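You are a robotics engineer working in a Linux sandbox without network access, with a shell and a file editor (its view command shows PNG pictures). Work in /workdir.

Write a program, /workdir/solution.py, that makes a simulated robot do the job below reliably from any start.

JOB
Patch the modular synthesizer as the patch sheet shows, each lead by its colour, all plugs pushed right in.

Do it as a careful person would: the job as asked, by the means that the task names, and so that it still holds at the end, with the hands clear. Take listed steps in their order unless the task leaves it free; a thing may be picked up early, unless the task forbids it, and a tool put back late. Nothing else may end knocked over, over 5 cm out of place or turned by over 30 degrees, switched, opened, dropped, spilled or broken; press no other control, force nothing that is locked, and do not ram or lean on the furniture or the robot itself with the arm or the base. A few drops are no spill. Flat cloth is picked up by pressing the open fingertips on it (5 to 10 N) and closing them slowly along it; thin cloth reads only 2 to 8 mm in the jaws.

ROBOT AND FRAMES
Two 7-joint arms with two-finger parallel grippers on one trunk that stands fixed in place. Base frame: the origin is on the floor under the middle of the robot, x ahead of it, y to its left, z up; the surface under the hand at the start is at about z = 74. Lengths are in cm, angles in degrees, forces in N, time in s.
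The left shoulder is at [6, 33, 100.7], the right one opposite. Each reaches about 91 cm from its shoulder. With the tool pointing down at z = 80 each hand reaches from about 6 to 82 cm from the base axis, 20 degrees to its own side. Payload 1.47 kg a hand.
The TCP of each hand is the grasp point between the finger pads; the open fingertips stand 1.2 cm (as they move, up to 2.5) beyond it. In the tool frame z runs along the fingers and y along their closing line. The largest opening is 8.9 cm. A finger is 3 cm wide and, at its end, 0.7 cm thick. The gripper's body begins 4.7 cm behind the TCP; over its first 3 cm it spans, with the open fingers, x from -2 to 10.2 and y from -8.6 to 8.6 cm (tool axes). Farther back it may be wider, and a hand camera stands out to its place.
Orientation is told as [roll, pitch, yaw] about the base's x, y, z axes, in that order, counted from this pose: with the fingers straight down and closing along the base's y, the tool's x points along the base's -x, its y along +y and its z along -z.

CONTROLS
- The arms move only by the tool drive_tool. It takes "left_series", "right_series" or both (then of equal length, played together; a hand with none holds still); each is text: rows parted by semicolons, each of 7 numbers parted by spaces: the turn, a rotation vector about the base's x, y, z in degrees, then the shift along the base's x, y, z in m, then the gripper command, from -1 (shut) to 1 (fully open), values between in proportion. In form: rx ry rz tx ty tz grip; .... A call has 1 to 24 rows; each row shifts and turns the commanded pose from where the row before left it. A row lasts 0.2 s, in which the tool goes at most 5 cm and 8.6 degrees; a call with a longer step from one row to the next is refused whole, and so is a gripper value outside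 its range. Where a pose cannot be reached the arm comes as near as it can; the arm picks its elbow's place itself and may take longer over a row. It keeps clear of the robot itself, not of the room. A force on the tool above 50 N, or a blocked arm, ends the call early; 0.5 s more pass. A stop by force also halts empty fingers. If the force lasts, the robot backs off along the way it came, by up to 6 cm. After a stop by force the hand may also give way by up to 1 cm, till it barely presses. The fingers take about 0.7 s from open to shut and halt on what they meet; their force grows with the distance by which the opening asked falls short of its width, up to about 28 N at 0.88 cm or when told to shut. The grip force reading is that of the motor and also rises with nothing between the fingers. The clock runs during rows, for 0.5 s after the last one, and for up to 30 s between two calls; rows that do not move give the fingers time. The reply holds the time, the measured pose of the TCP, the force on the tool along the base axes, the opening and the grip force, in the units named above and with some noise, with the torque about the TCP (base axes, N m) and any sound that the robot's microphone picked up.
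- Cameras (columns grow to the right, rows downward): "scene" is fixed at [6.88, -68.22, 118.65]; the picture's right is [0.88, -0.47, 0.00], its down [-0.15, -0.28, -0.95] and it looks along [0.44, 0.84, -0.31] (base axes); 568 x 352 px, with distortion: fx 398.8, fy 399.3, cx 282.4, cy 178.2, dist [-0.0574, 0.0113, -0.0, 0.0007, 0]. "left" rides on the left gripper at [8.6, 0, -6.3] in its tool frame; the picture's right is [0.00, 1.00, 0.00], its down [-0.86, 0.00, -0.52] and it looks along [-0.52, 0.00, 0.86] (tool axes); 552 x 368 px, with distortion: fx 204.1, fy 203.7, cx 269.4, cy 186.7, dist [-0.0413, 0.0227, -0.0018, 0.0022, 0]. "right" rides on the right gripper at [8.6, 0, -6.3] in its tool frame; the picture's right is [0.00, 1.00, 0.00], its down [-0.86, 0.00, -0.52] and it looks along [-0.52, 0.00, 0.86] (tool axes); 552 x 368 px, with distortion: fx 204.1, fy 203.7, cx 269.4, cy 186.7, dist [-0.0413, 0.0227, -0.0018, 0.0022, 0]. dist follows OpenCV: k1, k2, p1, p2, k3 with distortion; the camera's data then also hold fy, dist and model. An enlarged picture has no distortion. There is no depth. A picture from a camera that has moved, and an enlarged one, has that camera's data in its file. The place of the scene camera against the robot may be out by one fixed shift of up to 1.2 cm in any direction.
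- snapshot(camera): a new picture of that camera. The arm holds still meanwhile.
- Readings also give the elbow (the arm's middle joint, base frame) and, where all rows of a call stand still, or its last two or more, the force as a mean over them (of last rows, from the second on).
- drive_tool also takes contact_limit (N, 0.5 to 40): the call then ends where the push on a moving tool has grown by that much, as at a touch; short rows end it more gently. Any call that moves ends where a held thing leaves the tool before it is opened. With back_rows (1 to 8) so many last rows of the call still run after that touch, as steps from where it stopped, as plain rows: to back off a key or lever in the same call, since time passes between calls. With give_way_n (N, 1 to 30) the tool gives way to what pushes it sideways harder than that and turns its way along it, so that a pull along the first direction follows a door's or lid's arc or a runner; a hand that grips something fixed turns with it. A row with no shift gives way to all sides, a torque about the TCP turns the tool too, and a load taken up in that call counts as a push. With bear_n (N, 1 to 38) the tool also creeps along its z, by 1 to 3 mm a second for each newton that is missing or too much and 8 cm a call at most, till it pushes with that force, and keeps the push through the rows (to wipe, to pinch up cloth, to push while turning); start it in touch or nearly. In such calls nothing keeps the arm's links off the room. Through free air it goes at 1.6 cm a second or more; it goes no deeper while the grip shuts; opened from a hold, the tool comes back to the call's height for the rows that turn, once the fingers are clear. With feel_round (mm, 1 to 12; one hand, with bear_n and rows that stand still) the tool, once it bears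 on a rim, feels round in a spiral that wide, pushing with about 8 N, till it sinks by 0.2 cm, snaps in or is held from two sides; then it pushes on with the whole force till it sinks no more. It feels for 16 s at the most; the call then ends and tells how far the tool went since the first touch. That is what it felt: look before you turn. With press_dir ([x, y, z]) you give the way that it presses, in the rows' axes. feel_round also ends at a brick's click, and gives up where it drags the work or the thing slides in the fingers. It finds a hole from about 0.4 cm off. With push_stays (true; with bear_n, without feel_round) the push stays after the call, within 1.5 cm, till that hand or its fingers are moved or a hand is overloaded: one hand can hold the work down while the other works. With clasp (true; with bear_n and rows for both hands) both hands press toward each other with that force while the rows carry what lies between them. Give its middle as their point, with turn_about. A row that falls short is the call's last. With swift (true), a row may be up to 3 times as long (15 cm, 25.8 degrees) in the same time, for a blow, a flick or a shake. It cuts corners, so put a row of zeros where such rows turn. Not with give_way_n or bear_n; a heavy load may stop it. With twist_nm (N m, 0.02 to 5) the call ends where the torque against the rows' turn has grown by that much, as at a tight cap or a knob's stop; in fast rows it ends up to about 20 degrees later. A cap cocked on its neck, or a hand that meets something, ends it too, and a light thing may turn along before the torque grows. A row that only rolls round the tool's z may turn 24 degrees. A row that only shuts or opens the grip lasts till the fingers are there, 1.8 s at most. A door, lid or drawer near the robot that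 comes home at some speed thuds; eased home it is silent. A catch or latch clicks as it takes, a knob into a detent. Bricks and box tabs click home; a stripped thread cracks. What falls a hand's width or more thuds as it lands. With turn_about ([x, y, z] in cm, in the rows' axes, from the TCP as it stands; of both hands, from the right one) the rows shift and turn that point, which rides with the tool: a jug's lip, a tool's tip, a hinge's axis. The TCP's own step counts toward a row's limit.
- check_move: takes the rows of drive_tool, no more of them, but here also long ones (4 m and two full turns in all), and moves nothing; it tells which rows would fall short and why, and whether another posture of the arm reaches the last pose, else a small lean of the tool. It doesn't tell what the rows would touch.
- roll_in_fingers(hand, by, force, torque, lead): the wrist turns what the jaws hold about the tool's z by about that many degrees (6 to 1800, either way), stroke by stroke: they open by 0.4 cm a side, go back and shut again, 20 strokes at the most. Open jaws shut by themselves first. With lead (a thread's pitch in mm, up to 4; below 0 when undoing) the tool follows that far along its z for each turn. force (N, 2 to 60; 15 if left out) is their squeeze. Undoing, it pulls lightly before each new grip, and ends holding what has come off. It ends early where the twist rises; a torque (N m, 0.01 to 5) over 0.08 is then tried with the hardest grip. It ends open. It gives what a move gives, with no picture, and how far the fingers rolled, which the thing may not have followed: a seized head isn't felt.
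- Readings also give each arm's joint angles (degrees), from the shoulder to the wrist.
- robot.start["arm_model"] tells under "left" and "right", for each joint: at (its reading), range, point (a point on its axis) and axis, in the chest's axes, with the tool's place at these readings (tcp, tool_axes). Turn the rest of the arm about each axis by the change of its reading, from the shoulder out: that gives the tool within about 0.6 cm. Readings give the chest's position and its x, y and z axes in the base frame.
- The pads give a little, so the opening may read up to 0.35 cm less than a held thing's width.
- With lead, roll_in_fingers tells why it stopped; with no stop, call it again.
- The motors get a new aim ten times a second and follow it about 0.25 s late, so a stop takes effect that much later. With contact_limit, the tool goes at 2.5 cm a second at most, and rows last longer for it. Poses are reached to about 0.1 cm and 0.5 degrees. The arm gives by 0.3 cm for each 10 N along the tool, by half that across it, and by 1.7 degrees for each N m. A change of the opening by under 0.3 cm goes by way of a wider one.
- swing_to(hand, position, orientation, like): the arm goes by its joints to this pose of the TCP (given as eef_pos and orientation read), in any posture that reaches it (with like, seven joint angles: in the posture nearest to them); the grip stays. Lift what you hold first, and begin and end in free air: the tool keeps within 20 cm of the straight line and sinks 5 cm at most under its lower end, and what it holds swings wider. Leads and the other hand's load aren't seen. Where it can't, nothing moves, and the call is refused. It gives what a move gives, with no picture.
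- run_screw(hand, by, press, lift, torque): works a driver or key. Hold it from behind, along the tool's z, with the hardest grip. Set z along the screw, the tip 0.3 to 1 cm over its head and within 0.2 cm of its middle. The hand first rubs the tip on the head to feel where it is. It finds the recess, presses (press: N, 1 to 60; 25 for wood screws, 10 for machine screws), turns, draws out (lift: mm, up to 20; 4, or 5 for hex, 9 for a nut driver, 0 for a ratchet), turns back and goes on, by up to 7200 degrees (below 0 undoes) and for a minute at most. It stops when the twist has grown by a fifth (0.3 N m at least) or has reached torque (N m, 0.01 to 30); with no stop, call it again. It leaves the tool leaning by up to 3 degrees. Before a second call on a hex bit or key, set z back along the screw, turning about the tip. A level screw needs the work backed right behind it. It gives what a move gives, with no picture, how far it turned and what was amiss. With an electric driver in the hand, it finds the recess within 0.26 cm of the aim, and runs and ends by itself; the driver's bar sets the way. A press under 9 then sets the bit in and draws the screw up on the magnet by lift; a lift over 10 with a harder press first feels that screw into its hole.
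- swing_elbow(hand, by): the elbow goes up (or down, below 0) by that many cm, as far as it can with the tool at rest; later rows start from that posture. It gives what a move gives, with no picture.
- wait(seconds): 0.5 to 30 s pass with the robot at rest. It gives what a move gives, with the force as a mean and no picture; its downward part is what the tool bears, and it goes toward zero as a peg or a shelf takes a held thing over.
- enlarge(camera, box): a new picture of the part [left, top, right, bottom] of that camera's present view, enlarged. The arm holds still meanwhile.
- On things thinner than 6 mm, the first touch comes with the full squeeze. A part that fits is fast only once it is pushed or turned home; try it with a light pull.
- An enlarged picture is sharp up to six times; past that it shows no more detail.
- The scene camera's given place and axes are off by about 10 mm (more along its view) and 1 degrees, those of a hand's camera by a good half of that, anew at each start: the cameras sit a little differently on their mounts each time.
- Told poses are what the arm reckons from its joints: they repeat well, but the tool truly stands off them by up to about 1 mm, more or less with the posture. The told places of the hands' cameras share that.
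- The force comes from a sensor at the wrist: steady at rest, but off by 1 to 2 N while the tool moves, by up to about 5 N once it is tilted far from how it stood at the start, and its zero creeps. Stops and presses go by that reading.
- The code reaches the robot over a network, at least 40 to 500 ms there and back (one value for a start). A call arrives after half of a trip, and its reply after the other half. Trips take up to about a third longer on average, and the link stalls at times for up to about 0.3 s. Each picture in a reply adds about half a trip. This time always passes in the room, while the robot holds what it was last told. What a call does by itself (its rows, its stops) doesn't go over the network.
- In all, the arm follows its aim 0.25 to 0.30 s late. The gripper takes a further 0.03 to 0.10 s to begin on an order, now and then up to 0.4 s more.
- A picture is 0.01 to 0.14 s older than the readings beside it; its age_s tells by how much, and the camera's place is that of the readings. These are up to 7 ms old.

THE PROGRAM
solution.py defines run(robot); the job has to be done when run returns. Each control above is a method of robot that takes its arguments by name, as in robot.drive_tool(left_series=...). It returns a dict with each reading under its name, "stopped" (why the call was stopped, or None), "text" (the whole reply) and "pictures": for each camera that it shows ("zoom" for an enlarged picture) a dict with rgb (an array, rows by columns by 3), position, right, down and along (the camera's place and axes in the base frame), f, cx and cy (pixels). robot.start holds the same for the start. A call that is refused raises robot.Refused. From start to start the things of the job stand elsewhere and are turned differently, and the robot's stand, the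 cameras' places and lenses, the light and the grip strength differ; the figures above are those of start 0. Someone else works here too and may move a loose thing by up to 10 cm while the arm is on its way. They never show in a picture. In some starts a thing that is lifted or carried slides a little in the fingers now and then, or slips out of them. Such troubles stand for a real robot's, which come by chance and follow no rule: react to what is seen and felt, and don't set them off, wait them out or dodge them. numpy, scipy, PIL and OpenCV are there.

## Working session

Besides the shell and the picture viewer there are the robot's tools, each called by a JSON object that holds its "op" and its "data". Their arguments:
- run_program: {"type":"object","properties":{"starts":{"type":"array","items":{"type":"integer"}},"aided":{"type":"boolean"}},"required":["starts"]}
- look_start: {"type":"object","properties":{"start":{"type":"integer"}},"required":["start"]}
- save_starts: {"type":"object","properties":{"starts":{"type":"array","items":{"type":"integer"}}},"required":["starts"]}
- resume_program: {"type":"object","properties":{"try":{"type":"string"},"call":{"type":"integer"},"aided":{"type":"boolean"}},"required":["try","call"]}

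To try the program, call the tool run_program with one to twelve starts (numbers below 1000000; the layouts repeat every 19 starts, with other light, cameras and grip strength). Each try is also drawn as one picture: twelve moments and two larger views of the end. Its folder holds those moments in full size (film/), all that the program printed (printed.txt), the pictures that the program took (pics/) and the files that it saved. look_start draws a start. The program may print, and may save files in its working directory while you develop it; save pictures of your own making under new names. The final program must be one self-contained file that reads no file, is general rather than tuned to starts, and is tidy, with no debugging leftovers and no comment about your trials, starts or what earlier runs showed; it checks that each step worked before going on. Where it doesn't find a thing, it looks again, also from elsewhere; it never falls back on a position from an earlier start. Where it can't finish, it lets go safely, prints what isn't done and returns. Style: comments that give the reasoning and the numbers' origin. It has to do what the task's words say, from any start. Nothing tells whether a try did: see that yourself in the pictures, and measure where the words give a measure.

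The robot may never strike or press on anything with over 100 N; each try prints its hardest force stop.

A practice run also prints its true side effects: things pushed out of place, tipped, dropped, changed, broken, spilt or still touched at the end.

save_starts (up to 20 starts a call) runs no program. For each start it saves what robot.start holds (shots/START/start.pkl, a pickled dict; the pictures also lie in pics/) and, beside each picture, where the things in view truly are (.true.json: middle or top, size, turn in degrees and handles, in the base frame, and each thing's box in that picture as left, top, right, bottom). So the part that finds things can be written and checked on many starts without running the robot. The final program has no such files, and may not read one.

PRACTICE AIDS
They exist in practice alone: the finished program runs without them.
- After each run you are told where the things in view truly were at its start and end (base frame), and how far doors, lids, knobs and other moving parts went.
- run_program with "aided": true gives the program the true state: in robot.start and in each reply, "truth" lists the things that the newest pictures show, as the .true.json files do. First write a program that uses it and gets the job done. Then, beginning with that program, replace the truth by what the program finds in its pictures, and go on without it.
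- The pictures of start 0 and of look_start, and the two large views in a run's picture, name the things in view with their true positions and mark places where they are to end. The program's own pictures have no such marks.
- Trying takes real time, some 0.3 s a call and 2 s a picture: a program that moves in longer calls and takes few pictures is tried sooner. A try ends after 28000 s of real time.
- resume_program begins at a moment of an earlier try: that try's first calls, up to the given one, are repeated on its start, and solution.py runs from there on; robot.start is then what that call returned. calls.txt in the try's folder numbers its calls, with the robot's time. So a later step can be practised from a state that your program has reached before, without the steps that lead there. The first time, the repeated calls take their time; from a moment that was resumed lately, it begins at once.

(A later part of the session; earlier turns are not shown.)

```bash
cd /workdir && cat src/p7_job.py src/dev.py
```

```text
# ---------------------------------------------------------------------------- the job

class Job:
    def __init__(self, robot):
        self.robot, self.readings = robot, dict(robot.start)
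        self.hands = [Hand(robot, side, self.readings) for side in ("left", "right")]
        self.room = self.active = self.holding = None
        self.patch, self.seated, self.last_seen = {}, {}, {}

    @property
    def panel(self):
        return self.room.panel

    # ---- getting about

    def parking(self, hand):
        return np.array([33.0, 33.0 * hand.outward, 116.0]), attitude(40 * hand.outward, 0)

    def other_arm(self, hand):
        """The balls of the other arm, as it is or as it will be once it has made room."""
        other = self.hands[hand is self.hands[0]]
        joints = other.joints[None]
        if other is self.active:
            joints = other.model.approach(joints, self.parking(other), 24)[0]
        return other.model.links(joints)[0]

    def margin(self, hand, route):
        """How comfortably a hand could run through a route, from its best posture."""
        if self.room.hand_clearance(in_steps(route)) < 0.3:
            return -99.0
        return hand.model.plan(hand.joints, [raised(route[0])] + route, self.room, self.other_arm(hand))[0]

    def travel(self, hand, route):
        """Bring the empty hand to the route's first pose, in a posture that lasts through it."""
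        if self.active not in (None, hand):
            self.park(self.active)
        self.active, other = hand, self.other_arm(hand)
        over = [raised(hand.pose), raised(route[0])]
        margin, joints = hand.model.plan(hand.joints, over[1:] + route, self.room, other)
        direct = hand.model.follow(hand.joints[None], over + route, self.room, other)[0]
        note("travel", side=hand.side, margin=margin, direct=direct, joints=joints)  #DBG
        if direct > max(min(margin, 2.5) - 0.3, 0) and self.room.hand_clearance(in_steps(over)) > 2:
            hand.move(*over, route[0])
        elif margin > 0:
            hand.move(over[0])
            hand.swing(over[1], joints)
            hand.move(route[0])
        else:
            raise Trouble("no posture of the arm is clear")

    def park(self, hand):
        self.active = None
        self.travel(hand, [self.parking(hand)])
        self.active = None

    def view_from_above(self, point, hands=None):
        """Bring a calibrated camera 30 cm over a point. Returns the hand, or None."""
        nearest_first = sorted(self.hands, key=lambda h: -h.outward * point[1] - 12 * (h is self.active))
        for hand in hands or nearest_first:
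            azimuth = heading(point - hand.model.model["point"][0])
            for yaw in (self.panel.yaw, azimuth + 25 * hand.outward, azimuth - 25 * hand.outward):
                pose = viewpoint(point, 30.0, yaw, 0.0)
                if self.margin(hand, [pose]) > 1:
                    self.calibrate(hand)
                    self.travel(hand, [pose])
                    return hand
        return None

    # ---- finding things

    def look_round(self):
        """The panel, the wall and the leads, roughly, from where the hands are."""
        views = [hand.look() for hand in self.hands]
        found = [search_panel(view) for view in views]
        found = [fit_panel(view, board) for view, (score, board) in zip(views, found) if score > 0.5]
        found = [board for board in found if board is not None]
        if not found:
            raise Trouble("the synthesizer is not in view")
        panel = Board(np.r_[np.mean([b.origin[:2] for b in found], 0), JACK_Z],
                      np.mean([b.yaw for b in found]), TILT)
        # An unseen wall is taken to be as near as the left arm leaves room for.
        self.room = Room(panel, (find_wall(views[0], panel) or 48.0) - 1.0)
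        self.wall_picture = views[0].picture
        for colour in COLOURS:
            plugs = [plug for view in views for plug in find_plugs(view, colour, panel)]
            if plugs:
                self.last_seen[colour] = max(plugs, key=lambda plug: plug.score).middle

    def read_patch(self):
        wide = View(self.robot.start["pictures"]["scene"])
        middle = self.panel.over_table(0, -26, SHEET_Z - 5 - TABLE)
        reply = self.hands[0].call("enlarge", camera="scene", box=zoom_box(wide, middle, 2.3))
        view = View(reply["pictures"]["zoom"])
        score, sheet = search_sheet(view, self.panel)
        self.patch = read_sheet(view, sheet) if score > 0.55 else None
        note("sheet", score=score, patch=self.patch)  #DBG
        if not self.patch:
            raise Trouble("the patch sheet is not legible")

    def calibrate(self, hand):
        """Find how the hand's camera really sits; it may be more than 1 cm off."""
        if hand.calibrated:
            return
        pictures = []
        for yaw, lean in ((0, 5), (45, 20), (10, 38), (-30, 20), (25, 0)):
            target = self.panel.at(-3 * hand.outward, 3.0)
            pose = viewpoint(target, 24.0, self.panel.yaw + yaw * hand.outward, lean)
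            if len(pictures) < 4 and self.margin(hand, [pose]) > 0.5:
                self.travel(hand, [pose])
                pictures.append(hand.look(target, 1.7).picture)
        fitted = fit_mount(pictures, self.panel)
        if fitted is None:
            raise Trouble("the panel was not seen well enough")
        hand.mount, self.room.panel = fitted
        hand.calibrated = True
        if hand is self.hands[0]:
            wall = find_wall(View(self.wall_picture, hand.mount), self.panel)
            self.room.wall = wall or self.room.wall
        note("calibrated", side=hand.side, n=len(pictures), mount=hand.mount, origin=self.panel.origin, yaw=self.panel.yaw, wall=self.room.wall)  #DBG

    def track_panel(self, view):
        """Make sure that the synthesizer is where it was; follow it if it has been moved."""
        board = fit_panel(view, self.panel)
        if board is None:
            score, board = search_panel(view)
            board = fit_panel(view, board) if score > 0.5 else None
        if board is not None and np.abs(mark_points(board) - mark_points(self.panel)).max() > 1.0:
            note("panel moved", origin=board.origin, yaw=board.yaw)  #DBG
            self.room.panel = Board(np.r_[board.origin[:2], JACK_Z], board.yaw, TILT)

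    def survey(self, colour, wanted):
        """The loose plugs of a colour, and the points of the table that other leads cover."""
        places = [self.panel.over_table(s, out) for out in (10, 22) for s in (-10, 10, -30, 30)]
        if colour in self.last_seen:
            known = self.last_seen[colour]
            places = [known] + sorted(places, key=lambda place: np.linalg.norm(place - known))
        for place in places:
            hand = self.view_from_above(place)
            if hand is None:
                continue
            view = hand.look()
            self.track_panel(view)
            plugs = find_plugs(view, colour, self.panel, self.seated)
            plugs = [plug for plug in plugs if plug.score > plugs[0].score - 0.2][:wanted]
            note("survey", view=view, colour=colour, plugs=plugs, panel=self.panel, seated=dict(self.seated))  #DBG
            if plugs:
                self.last_seen[colour] = np.mean([plug.middle for plug in plugs], 0)
                grid = np.stack(np.meshgrid(np.arange(15, 70, 0.25), np.arange(-45, 55, 0.25), TABLE + 0.3), -1)[:, :, 0]
                others = np.max([tint(view.rgb, c) for c in COLOURS if c != colour], 0)
                covered = (view.resample(others, grid) > 0.4) & (self.room.clearance(grid) > 0)
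                return plugs, grid[covered]
        raise Trouble(f"no loose {colour} plug is in view")

    # ---- handling a plug

    def jack_route(self, hold, plug, jack):
        start = self.panel.local(plug.tip)[0]
        crossed = [j for j in self.seated if (JACKS[j] - start) * (JACKS[j] - JACKS[jack]) < 0]
        height = 9.5 if crossed else 7.0        # a seated plug's cable arches 8.3 high
        return (carry_route(self.panel, hold, plug, JACKS[jack], self.panel.yaw, height)
                + [at_jack(self.panel, hold, jack, STAND_OFF + 1.5, (0, 1.5)),
                   at_jack(self.panel, hold, jack, STAND_OFF)])

    def spot_route(self, hold, plug, spot):
        s = self.panel.local(spot.tip)[0]
        return (carry_route(self.panel, hold, plug, s, spot.yaw, 9.5 if self.seated else 7.0)
                + [hold.pose(spot.tip + height * UP, spot.yaw) for height in (4.0, 0.6)])

    def pick(self, hand, hold, colour, plug, onward):
        """Pick the plug up and return how it is held. onward(hold, plug) is the route that
        follows, for which the posture has to do."""
        route = pick_route(self.panel, hold, plug)
        self.travel(hand, route + onward(hold, plug))
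        views = [hand.look(plug.middle, 3.0)]
        hand.move(route[1])
        views.append(hand.look(plug.middle, 3.5))
        rough, plug = plug, fit_plug(views, colour, plug)
        note("fit", views=views, colour=colour, rough=rough, plug=plug)  #DBG
        if plug.score < 0.35:
            raise Trouble(f"the {colour} plug is no longer there")
        flat = abs(plug.dip) < 4 and plug.middle[2] < TABLE + BODY_R + 0.2
        if flat:
            plug = Plug(plug.middle, plug.yaw, 0.0)
        grasp = hold.pose(plug.tip, plug.yaw, plug.dip)
        over = grasp[0] + 0.6 * UP, grasp[1]
        route = [hand.pose, backed(over, HOVER - 1), over] + onward(hold, plug)
        if (hand.model.follow(hand.joints[None], route, self.room, self.other_arm(hand))[0] < -0.5
                or self.room.hand_clearance(in_steps(route)) < 0):
            raise Trouble(f"the {colour} plug does not lie as it seemed")
        hand.move(route[1], backed(over, 3.0))
        if hand.move(over, step=0.5, contact_limit=4.0):
            raise Trouble("the fingers came down on something")
        touched = hand.move((grasp[0] - 0.3 * flat * UP, grasp[1]), step=0.12, contact_limit=2.0)
        sunk = grasp[0][2] - hand.pose[0][2]
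        hand.open_to(0.0)
        note("grasp", touched=touched, sunk=sunk, flat=flat, opening=hand.reading("opening"), off=hand.pose[0] - grasp[0])  #DBG
        if not 0.9 < hand.reading("opening") < 1.25:
            raise Trouble(f"the fingers did not close on the {colour} plug alone")
        # The pads centre the plug; a flat one lies on the table that they have just felt.
        held = Hold.measured(plug, hand.pose)
        position = hold.position + (held.position - hold.position) * [1, 0, not (flat and touched)]
        self.holding = hand, Hold(position, turn([0, turn_between(hold.axes, held.axes)[1], 0]) @ hold.axes)
        return self.holding[1]

    def let_go(self, hand):
        hand.open_to(LOOSE_OPENING)
        self.holding = None
        hand.move(backed(hand.pose, 5.0), step=2.0)
        hand.grip = 2 * READY_OPENING / FULL_OPENING - 1

    def free_spots(self, colour, plug, covered):
        """Places in front of the panel to lay a plug, the roomiest and nearest first."""
        spots = [Plug(self.panel.over_table(s, out + MIDDLE, BODY_R), self.panel.yaw + yaw, 0.0)
                 for s in range(-30, 31, 3) for out in (6, 9, 12) for yaw in (-30, -10, 10, 30)]
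        for jack in (j for j, c in self.seated.items() if c == colour):      # within the cable's reach
            spots = [spot for spot in spots if 4 < abs(self.panel.local(spot.tip)[0] - JACKS[jack]) < 14]

        def merit(spot):
            along = np.clip((covered - spot.middle) @ spot.axis, -3.0, 2.0)
            gaps = np.linalg.norm(covered - spot.middle - along[:, None] * spot.axis, axis=1)
            return (10 * min(gaps.min(initial=9), 4.0) - 0.5 * np.linalg.norm(spot.middle - plug.middle)
                    - 0.1 * abs(wrapped(spot.yaw - plug.yaw)))

        return sorted(spots, key=merit, reverse=True)

    def hand_for(self, plug, jack, least):
        """The hand that can best take this plug to this jack, or None."""
        hold = Hold.planned()
        route = pick_route(self.panel, hold, plug) + self.jack_route(hold, plug, jack)
        route.append(at_jack(self.panel, hold, jack, STAND_OFF))
        margins = [self.margin(hand, route) for hand in self.hands]
        best = np.argmax(np.minimum(margins, 2.5) + [0.5 * (hand is self.active) for hand in self.hands])
        return self.hands[best] if margins[best] > least else None

    def re_lay(self, colour, plug, jack, covered):
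        """Lay a plug that no hand can take to its jack where one can."""
        hold = Hold.planned(turned_round=True)
        hands = [hand for hand in self.hands if self.margin(hand, pick_route(self.panel, hold, plug)) > 0.5]
        for spot in self.free_spots(colour, plug, covered)[:60] if hands else ():
            # The cable may turn the plug back a little once it is let go.
            sprung = Plug(spot.middle, spot.yaw + np.clip(wrapped(plug.yaw - spot.yaw), -10, 10), 0.0)
            if not self.hand_for(sprung, jack, 1.5):
                continue
            for hand in hands:
                if self.margin(hand, pick_route(self.panel, hold, plug) + self.spot_route(hold, plug, spot)) > 0.5:
                    note("re-lay", side=hand.side, spot=spot)  #DBG
                    self.calibrate(hand)
                    held = self.pick(hand, hold, colour, plug, lambda h, p: self.spot_route(h, p, spot))
                    self.last_seen[colour] = spot.middle
                    hand.move(*self.spot_route(held, held.plug(hand.pose), spot), step=2.0)
                    hand.shift(-0.9 * UP, step=0.15, contact_limit=2.0)
                    self.let_go(hand)
                    return True
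        return False

    def insert(self, hand, hold, colour, jack):
        """Carry the held plug to its jack and push it home."""
        route = self.jack_route(hold, hold.plug(hand.pose), jack)
        hand.move(*route[:3], step=2.0)
        self.last_seen[colour] = self.panel.over_table(JACKS[jack], 8)
        note("in hand", view=hand.look(hold.plug(hand.pose).middle, 4.0), colour=colour, plug=hold.plug(hand.pose), pose=hand.pose)  #DBG
        hand.move(*route[3:], step=1.5)
        view = hand.look(self.panel.at(JACKS[jack]), 1.5)
        seen = fit_panel(view, self.panel, (0.7, 0.35, 0.2))
        note("stand-off", view=view, panel=self.panel, seen=seen, jack=jack, d=None if seen is None else self.panel.local(seen.at(JACKS[jack])) - [JACKS[jack], 0, 0])  #DBG
        note("in hand", view=hand.look(hold.plug(hand.pose).middle, 4.0), colour=colour, plug=hold.plug(hand.pose), pose=hand.pose)  #DBG
        note("scene", view=View(hand.call("enlarge", camera="scene", box=zoom_box(View(self.robot.start["pictures"]["scene"]), self.panel.at(JACKS[jack], 0, 1), 6))["pictures"]["zoom"]))  #DBG
        if seen is None:
            raise Trouble("the panel is not where it was")
        panel = Board(self.panel.origin + seen.at(JACKS[jack]) - self.panel.at(JACKS[jack]), self.panel.yaw, TILT)

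        def depth():
            return -panel.local(hold.plug(hand.pose).tip)[2]

        for offset in ((0, 0), (0, 0.25), (0, -0.25), (0.2, 0), (-0.2, 0), (0, 0.5), (0, -0.5)):
            hand.move(at_jack(panel, hold, jack, 0.5, offset), step=0.6)
            touched = hand.move(at_jack(panel, hold, jack, -0.7, offset), step=0.1, contact_limit=4.5)
            note("try", offset=offset, touched=touched, tip=panel.local(hold.plug(hand.pose).tip) - [JACKS[jack], 0, 0], force=panel.axes @ hand.reading("wrist_force"))  #DBG
            if depth() > 0.45:
                break
            hand.shift(0.7 * panel.normal, step=0.5)
        else:
            raise Trouble(f"the {colour} plug does not find its jack")
        hand.shift(-(PIN + 0.4 - depth()) * panel.normal, step=0.12, contact_limit=11.0)
        note("in", depth=depth(), force=panel.axes @ hand.reading("wrist_force"), snap="snap" in self.readings["text"])  #DBG
        self.seated[jack], self.holding = colour, None
        # Now that the jack bears the plug, a fuller grip farther back can push it right home.
        hand.open_to(LOOSE_OPENING)
        hand.shift(0.6 * panel.normal - 0.35 * panel.axes[1], step=0.5)
        hand.open_to(0.0)
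        before = depth()  #DBG
        hand.shift(-1.2 * panel.normal, step=0.12, contact_limit=14.0)
        note("pushed", gain=depth() - before, force=panel.axes @ hand.reading("wrist_force"), opening=hand.reading("opening"), snap="snap" in self.readings["text"])  #DBG
        self.let_go(hand)

    def plug_one(self, colour, free):
        """Put one more plug of this lead in, or lay it so that it can be."""
        plugs, covered = self.survey(colour, len(free))

        def merit(choice):
            # The other plug stays lying flat and in the open if this one moves away from it.
            plug, jack = choice
            s, others = self.panel.local(plug.tip)[0], [self.panel.local(p.tip)[0] for p in plugs if p is not plug]
            return np.sign(s - others[0]) * (JACKS[jack] - others[0]) if others else abs(JACKS[jack] - s)

        choices = sorted(((plug, jack) for plug in plugs for jack in free), key=merit, reverse=True)
        for plug, jack in choices[:2]:
            hand = self.hand_for(plug, jack, 0.5)
            if hand:
                note("choice", side=hand.side, colour=colour, jack=jack, plug=plug, merit=merit((plug, jack)))  #DBG
                self.calibrate(hand)
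                hold = self.pick(hand, Hold.planned(), colour, plug, lambda h, p: self.jack_route(h, p, jack))
                return self.insert(hand, hold, colour, jack)
        if not any(self.re_lay(colour, plug, jack, covered) for plug, jack in choices):
            raise Trouble(f"the {colour} plug lies where no hand can take it")

    def recover(self):
        if self.active:
            self.let_go(self.active)

    def run(self):
        self.look_round()
        self.read_patch()
        for hand in self.hands:
            hand.open_to(READY_OPENING)
            self.park(hand)
        for colour, jacks in self.patch.items():
            for _ in range(6):
                free = [jack for jack in jacks if jack not in self.seated]
                if not free:
                    break
                try:
                    self.plug_one(colour, free)
                except Trouble as trouble:
                    print(f"{colour}: {trouble}")
                    self.recover()
        for s in (-9, 9):  #DBG
            hand = self.view_from_above(self.panel.at(s, 0, 2))  #DBG
            note("final", view=hand.look(self.panel.at(s, 0, 2), 2.5), panel=self.panel, seated=self.seated)  #DBG
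        self.park(self.active)


def run(robot):
    Job(robot).run()


# ---- development only
import pickle, traceback
LOG, STATE = [], {"calls": 0, "truth": None, "clock": 0}
np.set_printoptions(precision=2, suppress=True, linewidth=200)


class Spy:
    def __init__(self, robot):
        self.robot, self.start, self.Refused = robot, robot.start, robot.Refused

    def __getattr__(self, name):
        def call(**kw):
            STATE["calls"] += 1
            reply = getattr(self.robot, name)(**kw)
            STATE["clock"] = reply.get("clock", STATE["clock"])
            for k, p in (reply.get("pictures") or {}).items():
                p["file"] = "%03d_%s" % (STATE["calls"], k)
                p["truth"] = [t for t in reply.get("truth") or [] if "plug" in t["name"] or "knob" in t["name"]]
            heard = [l for l in reply.get("text", "").split("\n") if l.startswith("heard")]
            if heard:
                out("      %d %s" % (STATE["calls"], heard))
            return reply
        return call


TXT = []


def out(line):
    TXT.append(line)


def plain(v):
    if isinstance(v, View):
        return {"view": {k: x for k, x in v.picture.items() if k != "rgb"}, "eye": v.eye, "axes": v.axes}
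    if isinstance(v, Plug):
        return {"plug": (v.middle, v.yaw, v.dip, v.score)}
    if isinstance(v, Board):
        return {"board": dict(v.__dict__)}
    if isinstance(v, list):
        return [plain(x) for x in v]
    return v


def brief(v):
    if isinstance(v, View):
        return v.picture.get("file", "?")
    if isinstance(v, Plug):
        return "(%.2f %.2f %.2f y%.1f d%.1f s%.2f)" % (*v.middle, v.yaw, v.dip, v.score)
    if isinstance(v, Board):
        return "B"
    if isinstance(v, list):
        return "[" + " ".join(brief(x) for x in v) + "]"
    if isinstance(v, float):
        return "%.2f" % v
    return str(v).replace("\n", "")


def note(tag, **kw):
    LOG.append((tag, STATE["calls"], {k: plain(v) for k, v in kw.items()}))
    line = "%d t%.0f %s " % (STATE["calls"], STATE["clock"], tag) + " ".join("%s=%s" % (k, brief(v)) for k, v in kw.items() if k not in ("pose", "panel"))
    view = kw.get("view") or (kw.get("views") or [None])[-1]
    if view is not None and "colour" in kw and view.picture.get("truth"):
        line += " TRUE " + " ".join("%s y%.0f d%.0f" % (np.array(t["centre"]) - 0.2 * direction(t.get("yaw", 0) + 90), wrapped(t.get("yaw", 0) + 90), 90 - t.get("tilt", 90)) for t in view.picture["truth"] if t["name"].startswith(kw["colour"]))
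    out(line)


_print, _run = print, run


def print(*a):
    out("%d !! " % STATE["calls"] + " ".join(map(str, a)))
    _print(STATE["calls"], " ".join(map(str, a))[:150])


def run(robot):
    try:
        _run(Spy(robot))
    except Exception:
        out(traceback.format_exc())
        _print(traceback.format_exc()[-700:])
    finally:
        pickle.dump(LOG, open("log.pkl", "wb"))
        open("log.txt", "w").write("\n".join(TXT) + "\n")
```

```bash
cd /workdir && cat src/p2_boards.py src/p3_sheet.py src/p4_plugs.py
```

```text
# ---------------------------------------------------------------------------- edges

class Edges:
    """Where a model's edges really are in a picture.

    Each edge is a point with a tangent and a direction toward its inner side. The
    image (one or several channels) is searched across it for the steepest change, with
    `falling` only for one that falls from the inner side outward. `reach` is how far
    to search and `span` how far to average along the edge, in cm at the edge's distance.
    """

    def __init__(self, view, image, points, tangents, inward, reach, span, falling=True):
        pixels = view.project(points)
        along = unit(view.project(points + 0.01 * tangents) - pixels + 1e-9)
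        normal = along[:, ::-1] * [1, -1]
        normal *= -np.sign(((view.project(points + 0.01 * inward) - pixels) * normal).sum(1))[:, None]
        scale = view.f / np.maximum((points - view.eye) @ view.axes[2], 1.0)
        across, beside = np.linspace(-reach, reach, 41), np.linspace(-span, span, 5)
        grid = pixels[:, None, None] + scale[:, None, None, None] * (
            normal[:, None, None] * across[:, None, None] + along[:, None, None] * beside[:, None])
        profile = np.stack([map_coordinates(channel, [grid[..., 1], grid[..., 0]], order=1).mean(2)
                            for channel in np.moveaxis(np.atleast_3d(image), 2, 0)], -1)
        slope = gaussian_filter1d(profile, 2.0, axis=1, order=1, mode="nearest")
        slope = -slope[..., 0] if falling else np.linalg.norm(slope, axis=-1)
        rows, peak = np.arange(len(points)), slope[:, 2:-2].argmax(1) + 2
        a, b, c = (slope[rows, peak + k] for k in (-1, 0, 1))
        shift = np.clip(0.5 * (a - c) / np.minimum(a - 2 * b + c, -1e-9), -1, 1)
        offset = across[peak] + shift * (across[1] - across[0])
        self.inner = profile[rows, np.maximum(peak - 8, 0)]
        self.outer = profile[rows, np.minimum(peak + 8, 40)]
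        self.in_view = view.inside(grid).all((1, 2))
        self.ok = self.in_view & (peak > 2) & (peak < 38)
        self.seen = pixels + normal * (offset * scale)[:, None]
        self.gauge = normal / scale[:, None]

    def misses(self, view, points):
        """By how many cm the points miss the edges that were found."""
        return ((view.project(points) - self.seen) * self.gauge).sum(1)[self.ok]


# ---------------------------------------------------------------------------- panel

def panel_marks():
    """Short pieces of the panel's light/dark borders, as rows of (s, u), the tangent,
    and the direction to the light side. Modules are 0.04 narrower a side than their slots."""
    marks = []
    for left, right in ((-18, -12), (-6, 3), (9, 18)):
        for u in (-2.0, 3.3, 4.3, 8.2, 9.2):
            marks += [(left + 0.04, u, 0, 1, 1, 0), (right - 0.04, u, 0, 1, -1, 0)]
        marks += [(left + 0.04, u, 0, 1, 1, 0) for u in (-0.5, 0.7, 1.9)]
        for s in np.arange(left + 0.75, right, 1.5):
            marks += [(s, PANEL_BOTTOM, 1, 0, 0, 1), (s, PANEL_TOP, 1, 0, 0, -1)]
    for _, right, colour in MODULES:
        s, light = right - 1.5, 1 if colour[0] < 128 else -1
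        marks += [(s - LABEL_HALF, u, 0, 1, light, 0) for u in (-0.5, 0.7, 1.9)]
        for side in (-0.7, 0.7):
            marks += [(s + side, LABEL_BOTTOM, 1, 0, 0, light), (s + side, LABEL_TOP, 1, 0, 0, -light)]
    return np.array(marks, float)


MARKS = panel_marks()


def mark_points(panel):
    return panel.at(MARKS[:, 0], MARKS[:, 1])


def panel_edges(view, panel, reach):
    # Blur mixes light, not grey levels: with the gamma undone, it does not shift an edge.
    light = ((view.rgb / 255.0) ** 2.2).mean(2)
    edges = Edges(view, light, mark_points(panel), MARKS[:, 2:4] @ panel.axes[:2],
                  MARKS[:, 4:6] @ panel.axes[:2], reach, 0.3)
    edges.ok &= edges.inner[:, 0] > 2.0 * edges.outer[:, 0] + 0.002
    return edges


def fit_panel(view, panel, reaches=(1.2, 0.7, 0.35)):
    """The panel's pose in this one view, starting from `panel`; None if it is not there."""
    start = np.r_[panel.origin, panel.yaw, TILT, 0.0]
    slack = np.array([2.0, 2.0, 1.0, 3.0, 0.7, 0.7])       # it stands level on the table
    x = start
    for reach in reaches:
        edges = panel_edges(view, Board(x[:3], *x[3:]), reach)
        if edges.ok.sum() < 12:
            return None

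        def errors(x):
            return np.r_[edges.misses(view, mark_points(Board(x[:3], *x[3:]))),
                         0.05 * (x - start) / slack]

        x = least_squares(errors, x, loss="cauchy", f_scale=reach / 6).x
    good = np.abs(errors(x)[:-6]) < 0.08
    upright = MARKS[edges.ok, 3] == 1
    if min(good[upright].sum(), good[~upright].sum()) < 6 or good.sum() < 0.4 * edges.in_view.sum():
        return None
    return Board(x[:3], *x[3:])


def fit_mount(pictures, panel):
    """How a hand's camera really sits, from pictures of the panel at different yaws and
    leans: only the right mount puts the panel in the same place in all of them.
    Returns the mount and the panel, or None."""
    found = [(p, fit_panel(View(p), panel, (2.0, 1.2, 0.7, 0.35))) for p in pictures]
    found = [(p, panel_edges(View(p), board, 0.3)) for p, board in found if board is not None]
    if len(found) < 3:
        return None

    def errors(x):
        mount, points, slips = x[:6], mark_points(Board(x[6:9], x[9], TILT)), x[10:].reshape(-1, 6)
        misses = [e.misses(View(p, mount + slip), points) / 0.03 for (p, e), slip in zip(found, slips)]
        # Spreads from the robot's description: the mount, and each single told pose.
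        return np.concatenate(misses + [mount / 1.0, (slips / np.repeat([0.04, 0.1], 3)).ravel(),
                                        [(x[8] - JACK_Z) / 0.03]])

    x = np.r_[np.zeros(6), panel.origin, panel.yaw, np.zeros(6 * len(found))]
    x = least_squares(errors, x).x
    x = least_squares(errors, x, loss="soft_l1", f_scale=2.0).x
    return x[:6], Board(x[6:9], x[9], TILT)


def painted(patches, box, cell):
    """A template of coloured rectangles (from s, to s, from u, to u, colour) on black."""
    s, u = np.meshgrid(np.arange(box[0], box[1] + cell / 2, cell / 4),
                       np.arange(box[3], box[2] - cell / 2, -cell / 4))
    image = np.full(s.shape + (3,), 25, np.float32)
    for s0, s1, u0, u1, colour in patches:
        image[(s >= s0) & (s < s1) & (u >= u0) & (u < u1)] = colour
    return np.ascontiguousarray(cv2.GaussianBlur(image, (0, 0), 2.5)[::4, ::4])


def match_board(view, patches, box, cell, planes, half_s, half_u):
    """Lay the picture on each of the planes and slide the template over it.
    Returns the best correlation and the board that gave it."""
    template = painted(patches, box, cell)
    s = np.arange(box[0] - half_s, box[1] + half_s, cell)
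    u = np.arange(box[3] + half_u, box[2] - half_u, -cell)
    image, best = view.rgb.astype(np.float32), (-1.0, None)
    for plane in planes:
        flat = view.resample(image, plane.at(*np.meshgrid(s, u)))
        scores = cv2.matchTemplate(flat + 1e-2 * (s % 1)[:, None].astype(np.float32), template,
                                   cv2.TM_CCOEFF_NORMED)
        _, score, _, (column, row) = cv2.minMaxLoc(scores)
        if score > best[0]:
            best = (score, Board(plane.at(s[column] - box[0], u[row] - box[3]), plane.yaw, plane.tilt))
    return best


def search_panel(view):
    """Look for the panel anywhere on the table ahead: (correlation, board)."""
    patches = [(a, b, PANEL_BOTTOM, PANEL_TOP, colour) for a, b, colour in MODULES]
    patches += [(b - 1.5 - LABEL_HALF, b - 1.5 + LABEL_HALF, LABEL_BOTTOM, LABEL_TOP,
                 (230,) * 3 if colour[0] < 128 else (30,) * 3) for _, b, colour in MODULES]
    box = (-18.5, 18.5, -4.5, 10.5)
    planes = [Board([x, 0, JACK_Z], yaw, TILT) for x in np.arange(35, 82, 1.5) for yaw in range(-24, 25, 4)]
    _, rough = match_board(view, patches, box, 0.75, planes, 36, 1.5)
    planes = [Board([*(rough.origin + d * rough.ahead)[:2], JACK_Z], rough.yaw + a, TILT)
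              for d in np.arange(-3, 3.1, 0.5) for a in range(-3, 4)]
    return match_board(view, patches, box, 0.4, planes, 2, 1.2)


# ---------------------------------------------------------------------------- sheet and wall

def tint(rgb, colour):
    """How clearly each pixel has a lead's colour, from 0 to 1. The lower bounds lie above
    what wood, the wall and the cream and teal modules give, the upper below the leads."""
    r, g, b = np.moveaxis(np.asarray(rgb, np.float32), -1, 0)
    excess, low, high = {"yellow": (np.minimum(g, 2.5 * g - r) - b - 2 * np.maximum(g - r, 0), 0.25, 0.55),
                         "red": (r - np.maximum(g, b), 0.3, 0.65),
                         "blue": (b - np.maximum(r, g), 0.12, 0.42),
                         "green": (g - np.maximum(r, b), 0.08, 0.38)}[colour]
    share = excess / (np.maximum(np.maximum(r, g), b) + 10)      # + 10 keeps dark grain out
    return np.clip((share - low) / (high - low), 0, 1)


# The sheet is A3 and leans back by 30 degrees on a riser behind the synthesizer. It draws
# the panel 1.08 times as wide; its origin is the middle of the drawn row of jacks.
SHEET_TILT, SHEET_SCALE, SHEET_Z = 30.0, 1.08, TABLE + 32.4
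LEGEND_S, LEGEND_ROWS = (-19.3, -12.6), (-7.7, -10.5, -13.4, -16.2)


def search_sheet(view, panel):
    """Where the sheet stands: (correlation, board). The template has no patch in it."""
    patches = [(-99, 99, -99, 99, (120, 110, 95)), (-21.1, 21.1, -20.7, 9.3, (230, 225, 215)),
               (-19.3, 18.6, 6.7, 8.3, (150,) * 3)]
    patches += [(SHEET_SCALE * a + 0.15, SHEET_SCALE * b - 0.15, -1.5, 5.7, 0.8 * np.array(colour) + 20)
                for a, b, colour in MODULES]
    patches += [(*LEGEND_S, u - 1, u + 1, (120,) * 3) for u in LEGEND_ROWS]
    box = (-23, 23, -18, 11)
    planes = [Board(panel.over_table(0, -behind, SHEET_Z - TABLE), yaw, SHEET_TILT)
              for behind in range(14, 48, 2) for yaw in range(-16, 17, 4)]
    _, rough = match_board(view, patches, box, 0.8, planes, 20, 8)
    planes = [Board(rough.origin + d * unit(rough.origin - view.eye), rough.yaw + a, SHEET_TILT)
              for d in np.arange(-6, 6.1, 1.0) for a in range(-4, 5)]
    return match_board(view, patches, box, 0.35, planes, 2, 2)


def read_sheet(view, sheet):
    """{colour: its two jacks} in the legend's order, or None unless all of it is legible."""
    def spots(s, u, half_s, half_u):
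        return view.resample(view.rgb, sheet.at(*np.meshgrid(s + np.linspace(-half_s, half_s, 7),
                                                             u + np.linspace(-half_u, half_u, 7))))

    paper = np.percentile(spots(0, -5.8, 19, 0.3).reshape(-1, 3), 70, axis=0) + 1.0

    def colour_at(*where):
        rgb = spots(*where) * (200 / paper)       # takes out the camera's colour cast
        strengths = [np.percentile(tint(rgb, colour), 85) for colour in COLOURS]
        return COLOURS[np.argmax(strengths)] if max(strengths) > 0.6 else None

    dots = [colour_at(SHEET_SCALE * s, 0.0, 0.6, 0.5) for s in JACKS]
    legend = [colour_at(np.mean(LEGEND_S), u, 3.0, 0.7) for u in LEGEND_ROWS]
    patch = {colour: [j for j, dot in enumerate(dots) if dot == colour] for colour in legend if colour}
    complete = len(patch) == len(LEGEND_ROWS) and all(len(jacks) == 2 for jacks in patch.values())
    return patch if complete else None


def find_wall(view, panel):
    """The y at which the grey table meets the beige wall on the left, or None."""
    x, y = panel.origin[0] + np.arange(-16, 2, 0.5), np.arange(panel.origin[1] + 24, 90, 0.25)
    grid = np.stack([*np.meshgrid(x, y), np.full((len(y), len(x)), TABLE)], -1)
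    rgb = np.median(view.resample(view.rgb, grid), axis=1) + 1.0
    seen = view.inside(view.project(grid)).all(1)
    warmth = np.log(rgb[:, 0] / rgb[:, 2])[seen]
    steps = [np.median(warmth[k:k + 12]) - np.median(warmth[k - 12:k]) + warmth[k:k + 3].mean()
             - warmth[k - 3:k].mean() for k in range(12, len(warmth) - 12)]
    return y[seen][12 + np.argmax(steps)] if steps and max(steps) > 0.2 else None


# ---------------------------------------------------------------------------- plugs

MIDDLE = (PIN + SHOULDER) / 2


class Plug:
    """A plug by the middle of its body and the way its pin points."""

    def __init__(self, middle, yaw, dip, score=1.0):
        self.middle, self.yaw, self.dip, self.score = np.array(middle, float), wrapped(yaw), dip, score
        self.axis = direction(yaw, dip)
        self.tip = self.middle + MIDDLE * self.axis


def resting_height(dip):
    """How high the middle is when the plug lies on the table, on its body or its pin."""
    sine, cosine = np.sin(np.radians(dip)), np.cos(np.radians(dip))
    return TABLE + np.maximum(BODY_R * cosine + (MIDDLE - PIN) * np.abs(sine), 0.175 + MIDDLE * sine)


def plug_outline():
    """Points of a plug's silhouette, as rows of: distance behind the tip, offset to the side,
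    offset along the rim that bulges forward, and the outward normal (side, forward)."""
    rows = []
    for sign in (-1, 1):
        rows += [(d, sign * BODY_R, 0, sign, 0) for d in np.linspace(PIN + 0.2, SHOULDER - 0.2, 7)]
        rows += [(d, sign * np.interp(d, [SHOULDER, TAIL], [NECK_R, TAIL_R]), 0, sign, 0)
                 for d in np.linspace(SHOULDER + 0.35, TAIL - 0.1, 4)]
        rows += [(TAIL + d, sign * CABLE_R, 0, sign, 0) for d in (0.3, 0.6)]
        for angle in np.radians([8, 24, 40]):
            s, c = np.sin(angle), np.cos(angle)
            rows.append((PIN, sign * 0.5 * s, 0.5 * c, sign * 0.4 * s, c))
        rows.append((SHOULDER - 0.05, sign * 0.47, -0.25, sign * 0.6, -0.8))
    return np.array(rows, float)


OUTLINE = plug_outline()


def outline_scores(view, image, middles, axes, margin):
    """For each pose, how much more `image` holds just inside the silhouette than just outside."""
    sight = unit(middles - view.eye)
    side = unit(np.cross(axes, sight))
    forward, rim = np.cross(sight, side), np.cross(side, axes)
    rim *= np.sign((rim * forward).sum(1))[:, None]
    behind, aside, bulge, normal_side, normal_forward = (c[:, None] for c in OUTLINE.T)
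    on_axis = middles[:, None] + (MIDDLE - behind) * axes[:, None]
    points = on_axis + aside * side[:, None] + bulge * rim[:, None]
    normal = normal_side * side[:, None] + normal_forward * forward[:, None]
    depth = np.minimum(margin, np.where(bulge == 0, np.abs(aside), margin))
    return (view.resample(image, points - depth * normal)
            - view.resample(image, points + margin * normal)).mean(1)


def climb(score, x, spread, rounds=12):
    """Cross-entropy search for the peak of score(rows) near x: (place, height)."""
    random, covariance = np.random.default_rng(0), np.diag(np.square(spread, dtype=float))
    for _ in range(rounds):
        rows = random.multivariate_normal(x, covariance, 300, check_valid="ignore")
        best = rows[np.argsort(score(rows))[-30:]]
        covariance = 0.3 * covariance + (best - x).T @ (best - x) / len(best) * 0.7
        x = best.mean(0)
    return x, score(x[None])[0]


def find_plugs(view, colour, panel, seated=()):
    """The loose plugs of a colour in one view, best first, taken to lie flat on the table."""
    image = tint(view.rgb, colour)
    for jack in seated:         # plugs in their jacks would pass for plugs farther off
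        ends = view.project(panel.at(JACKS[jack], 0, np.array([0, TAIL - PIN])))
        width = 1.5 * view.f / np.linalg.norm(panel.at(JACKS[jack]) - view.eye)
        cv2.line(image, *map(tuple, np.clip(ends, -999, 9999).astype(int).tolist()), 0, int(width) + 1)
    x, y = np.meshgrid(np.arange(12, panel.origin[0] + 14, 0.2), np.arange(-55, 66, 0.2))
    grid = np.stack([x, y, np.full(x.shape, TABLE + BODY_R)], -1)
    thick = cv2.GaussianBlur(view.resample(image, grid), (0, 0), 1.8)     # fades a bare cable
    thick[(np.abs(panel.local(grid)[..., 0]) < CASE_HALF + 0.3) & (panel.out(grid) < CASE_FRONT)] = 0
    thick[cv2.GaussianBlur(thick, (0, 0), 7) > 0.5] = 0                  # too wide for a plug

    def score(rows):
        middles = np.c_[rows[:, :2], np.full(len(rows), TABLE + BODY_R)]
        return outline_scores(view, image, middles, direction(rows[:, 2]), 0.25)

    plugs = []
    for _ in range(8):
        peak = np.unravel_index(thick.argmax(), thick.shape)
        if thick[peak] < 0.35:
            break
        thick[np.linalg.norm(grid - grid[peak], axis=-1) < 1.5] = 0
        tries = np.array([[*(grid[peak] + d * direction(yaw))[:2], yaw]
                          for yaw in range(0, 360, 8) for d in np.arange(-1.2, 1.3, 0.3)])
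        row, height = climb(score, tries[score(tries).argmax()], [0.3, 0.3, 6], 6)
        plugs.append(Plug([*row[:2], TABLE + BODY_R], row[2], 0.0, height))
    kept = []
    for plug in sorted(plugs, key=lambda p: -p.score):
        # The same plug is found again reversed or shifted along its axis.
        distinct = all(np.linalg.norm(plug.middle - p.middle) > 3.2
                       or np.linalg.norm(np.cross(plug.middle - p.middle, p.axis)) > 0.9 for p in kept)
        if plug.score > 0.45 and distinct:
            kept.append(plug)
    return kept


def fit_plug(views, colour, plug):
    """A plug's full pose from close views, which need not show it resting on the table."""
    images = [cv2.GaussianBlur(tint(view.rgb, colour), (0, 0), 1.5) for view in views]

    def score(rows, margin):
        over = rows[:, 2] - resting_height(rows[:, 4])
        seen = [outline_scores(view, image, rows[:, :3], direction(rows[:, 3], rows[:, 4]), margin)
                for view, image in zip(views, images)]
        return np.mean(seen, 0) - 0.5 * np.maximum(-over - 0.15, 0)

    row = np.r_[plug.middle, plug.yaw, plug.dip]
    row, _ = climb(lambda rows: score(rows, 0.3), row, [0.6, 0.6, 0.6, 7, 10])
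    row, height = climb(lambda rows: score(rows, 0.08), row, [0.15, 0.15, 0.1, 2, 4])
    return Plug(row[:3], row[3], row[4], height)
```

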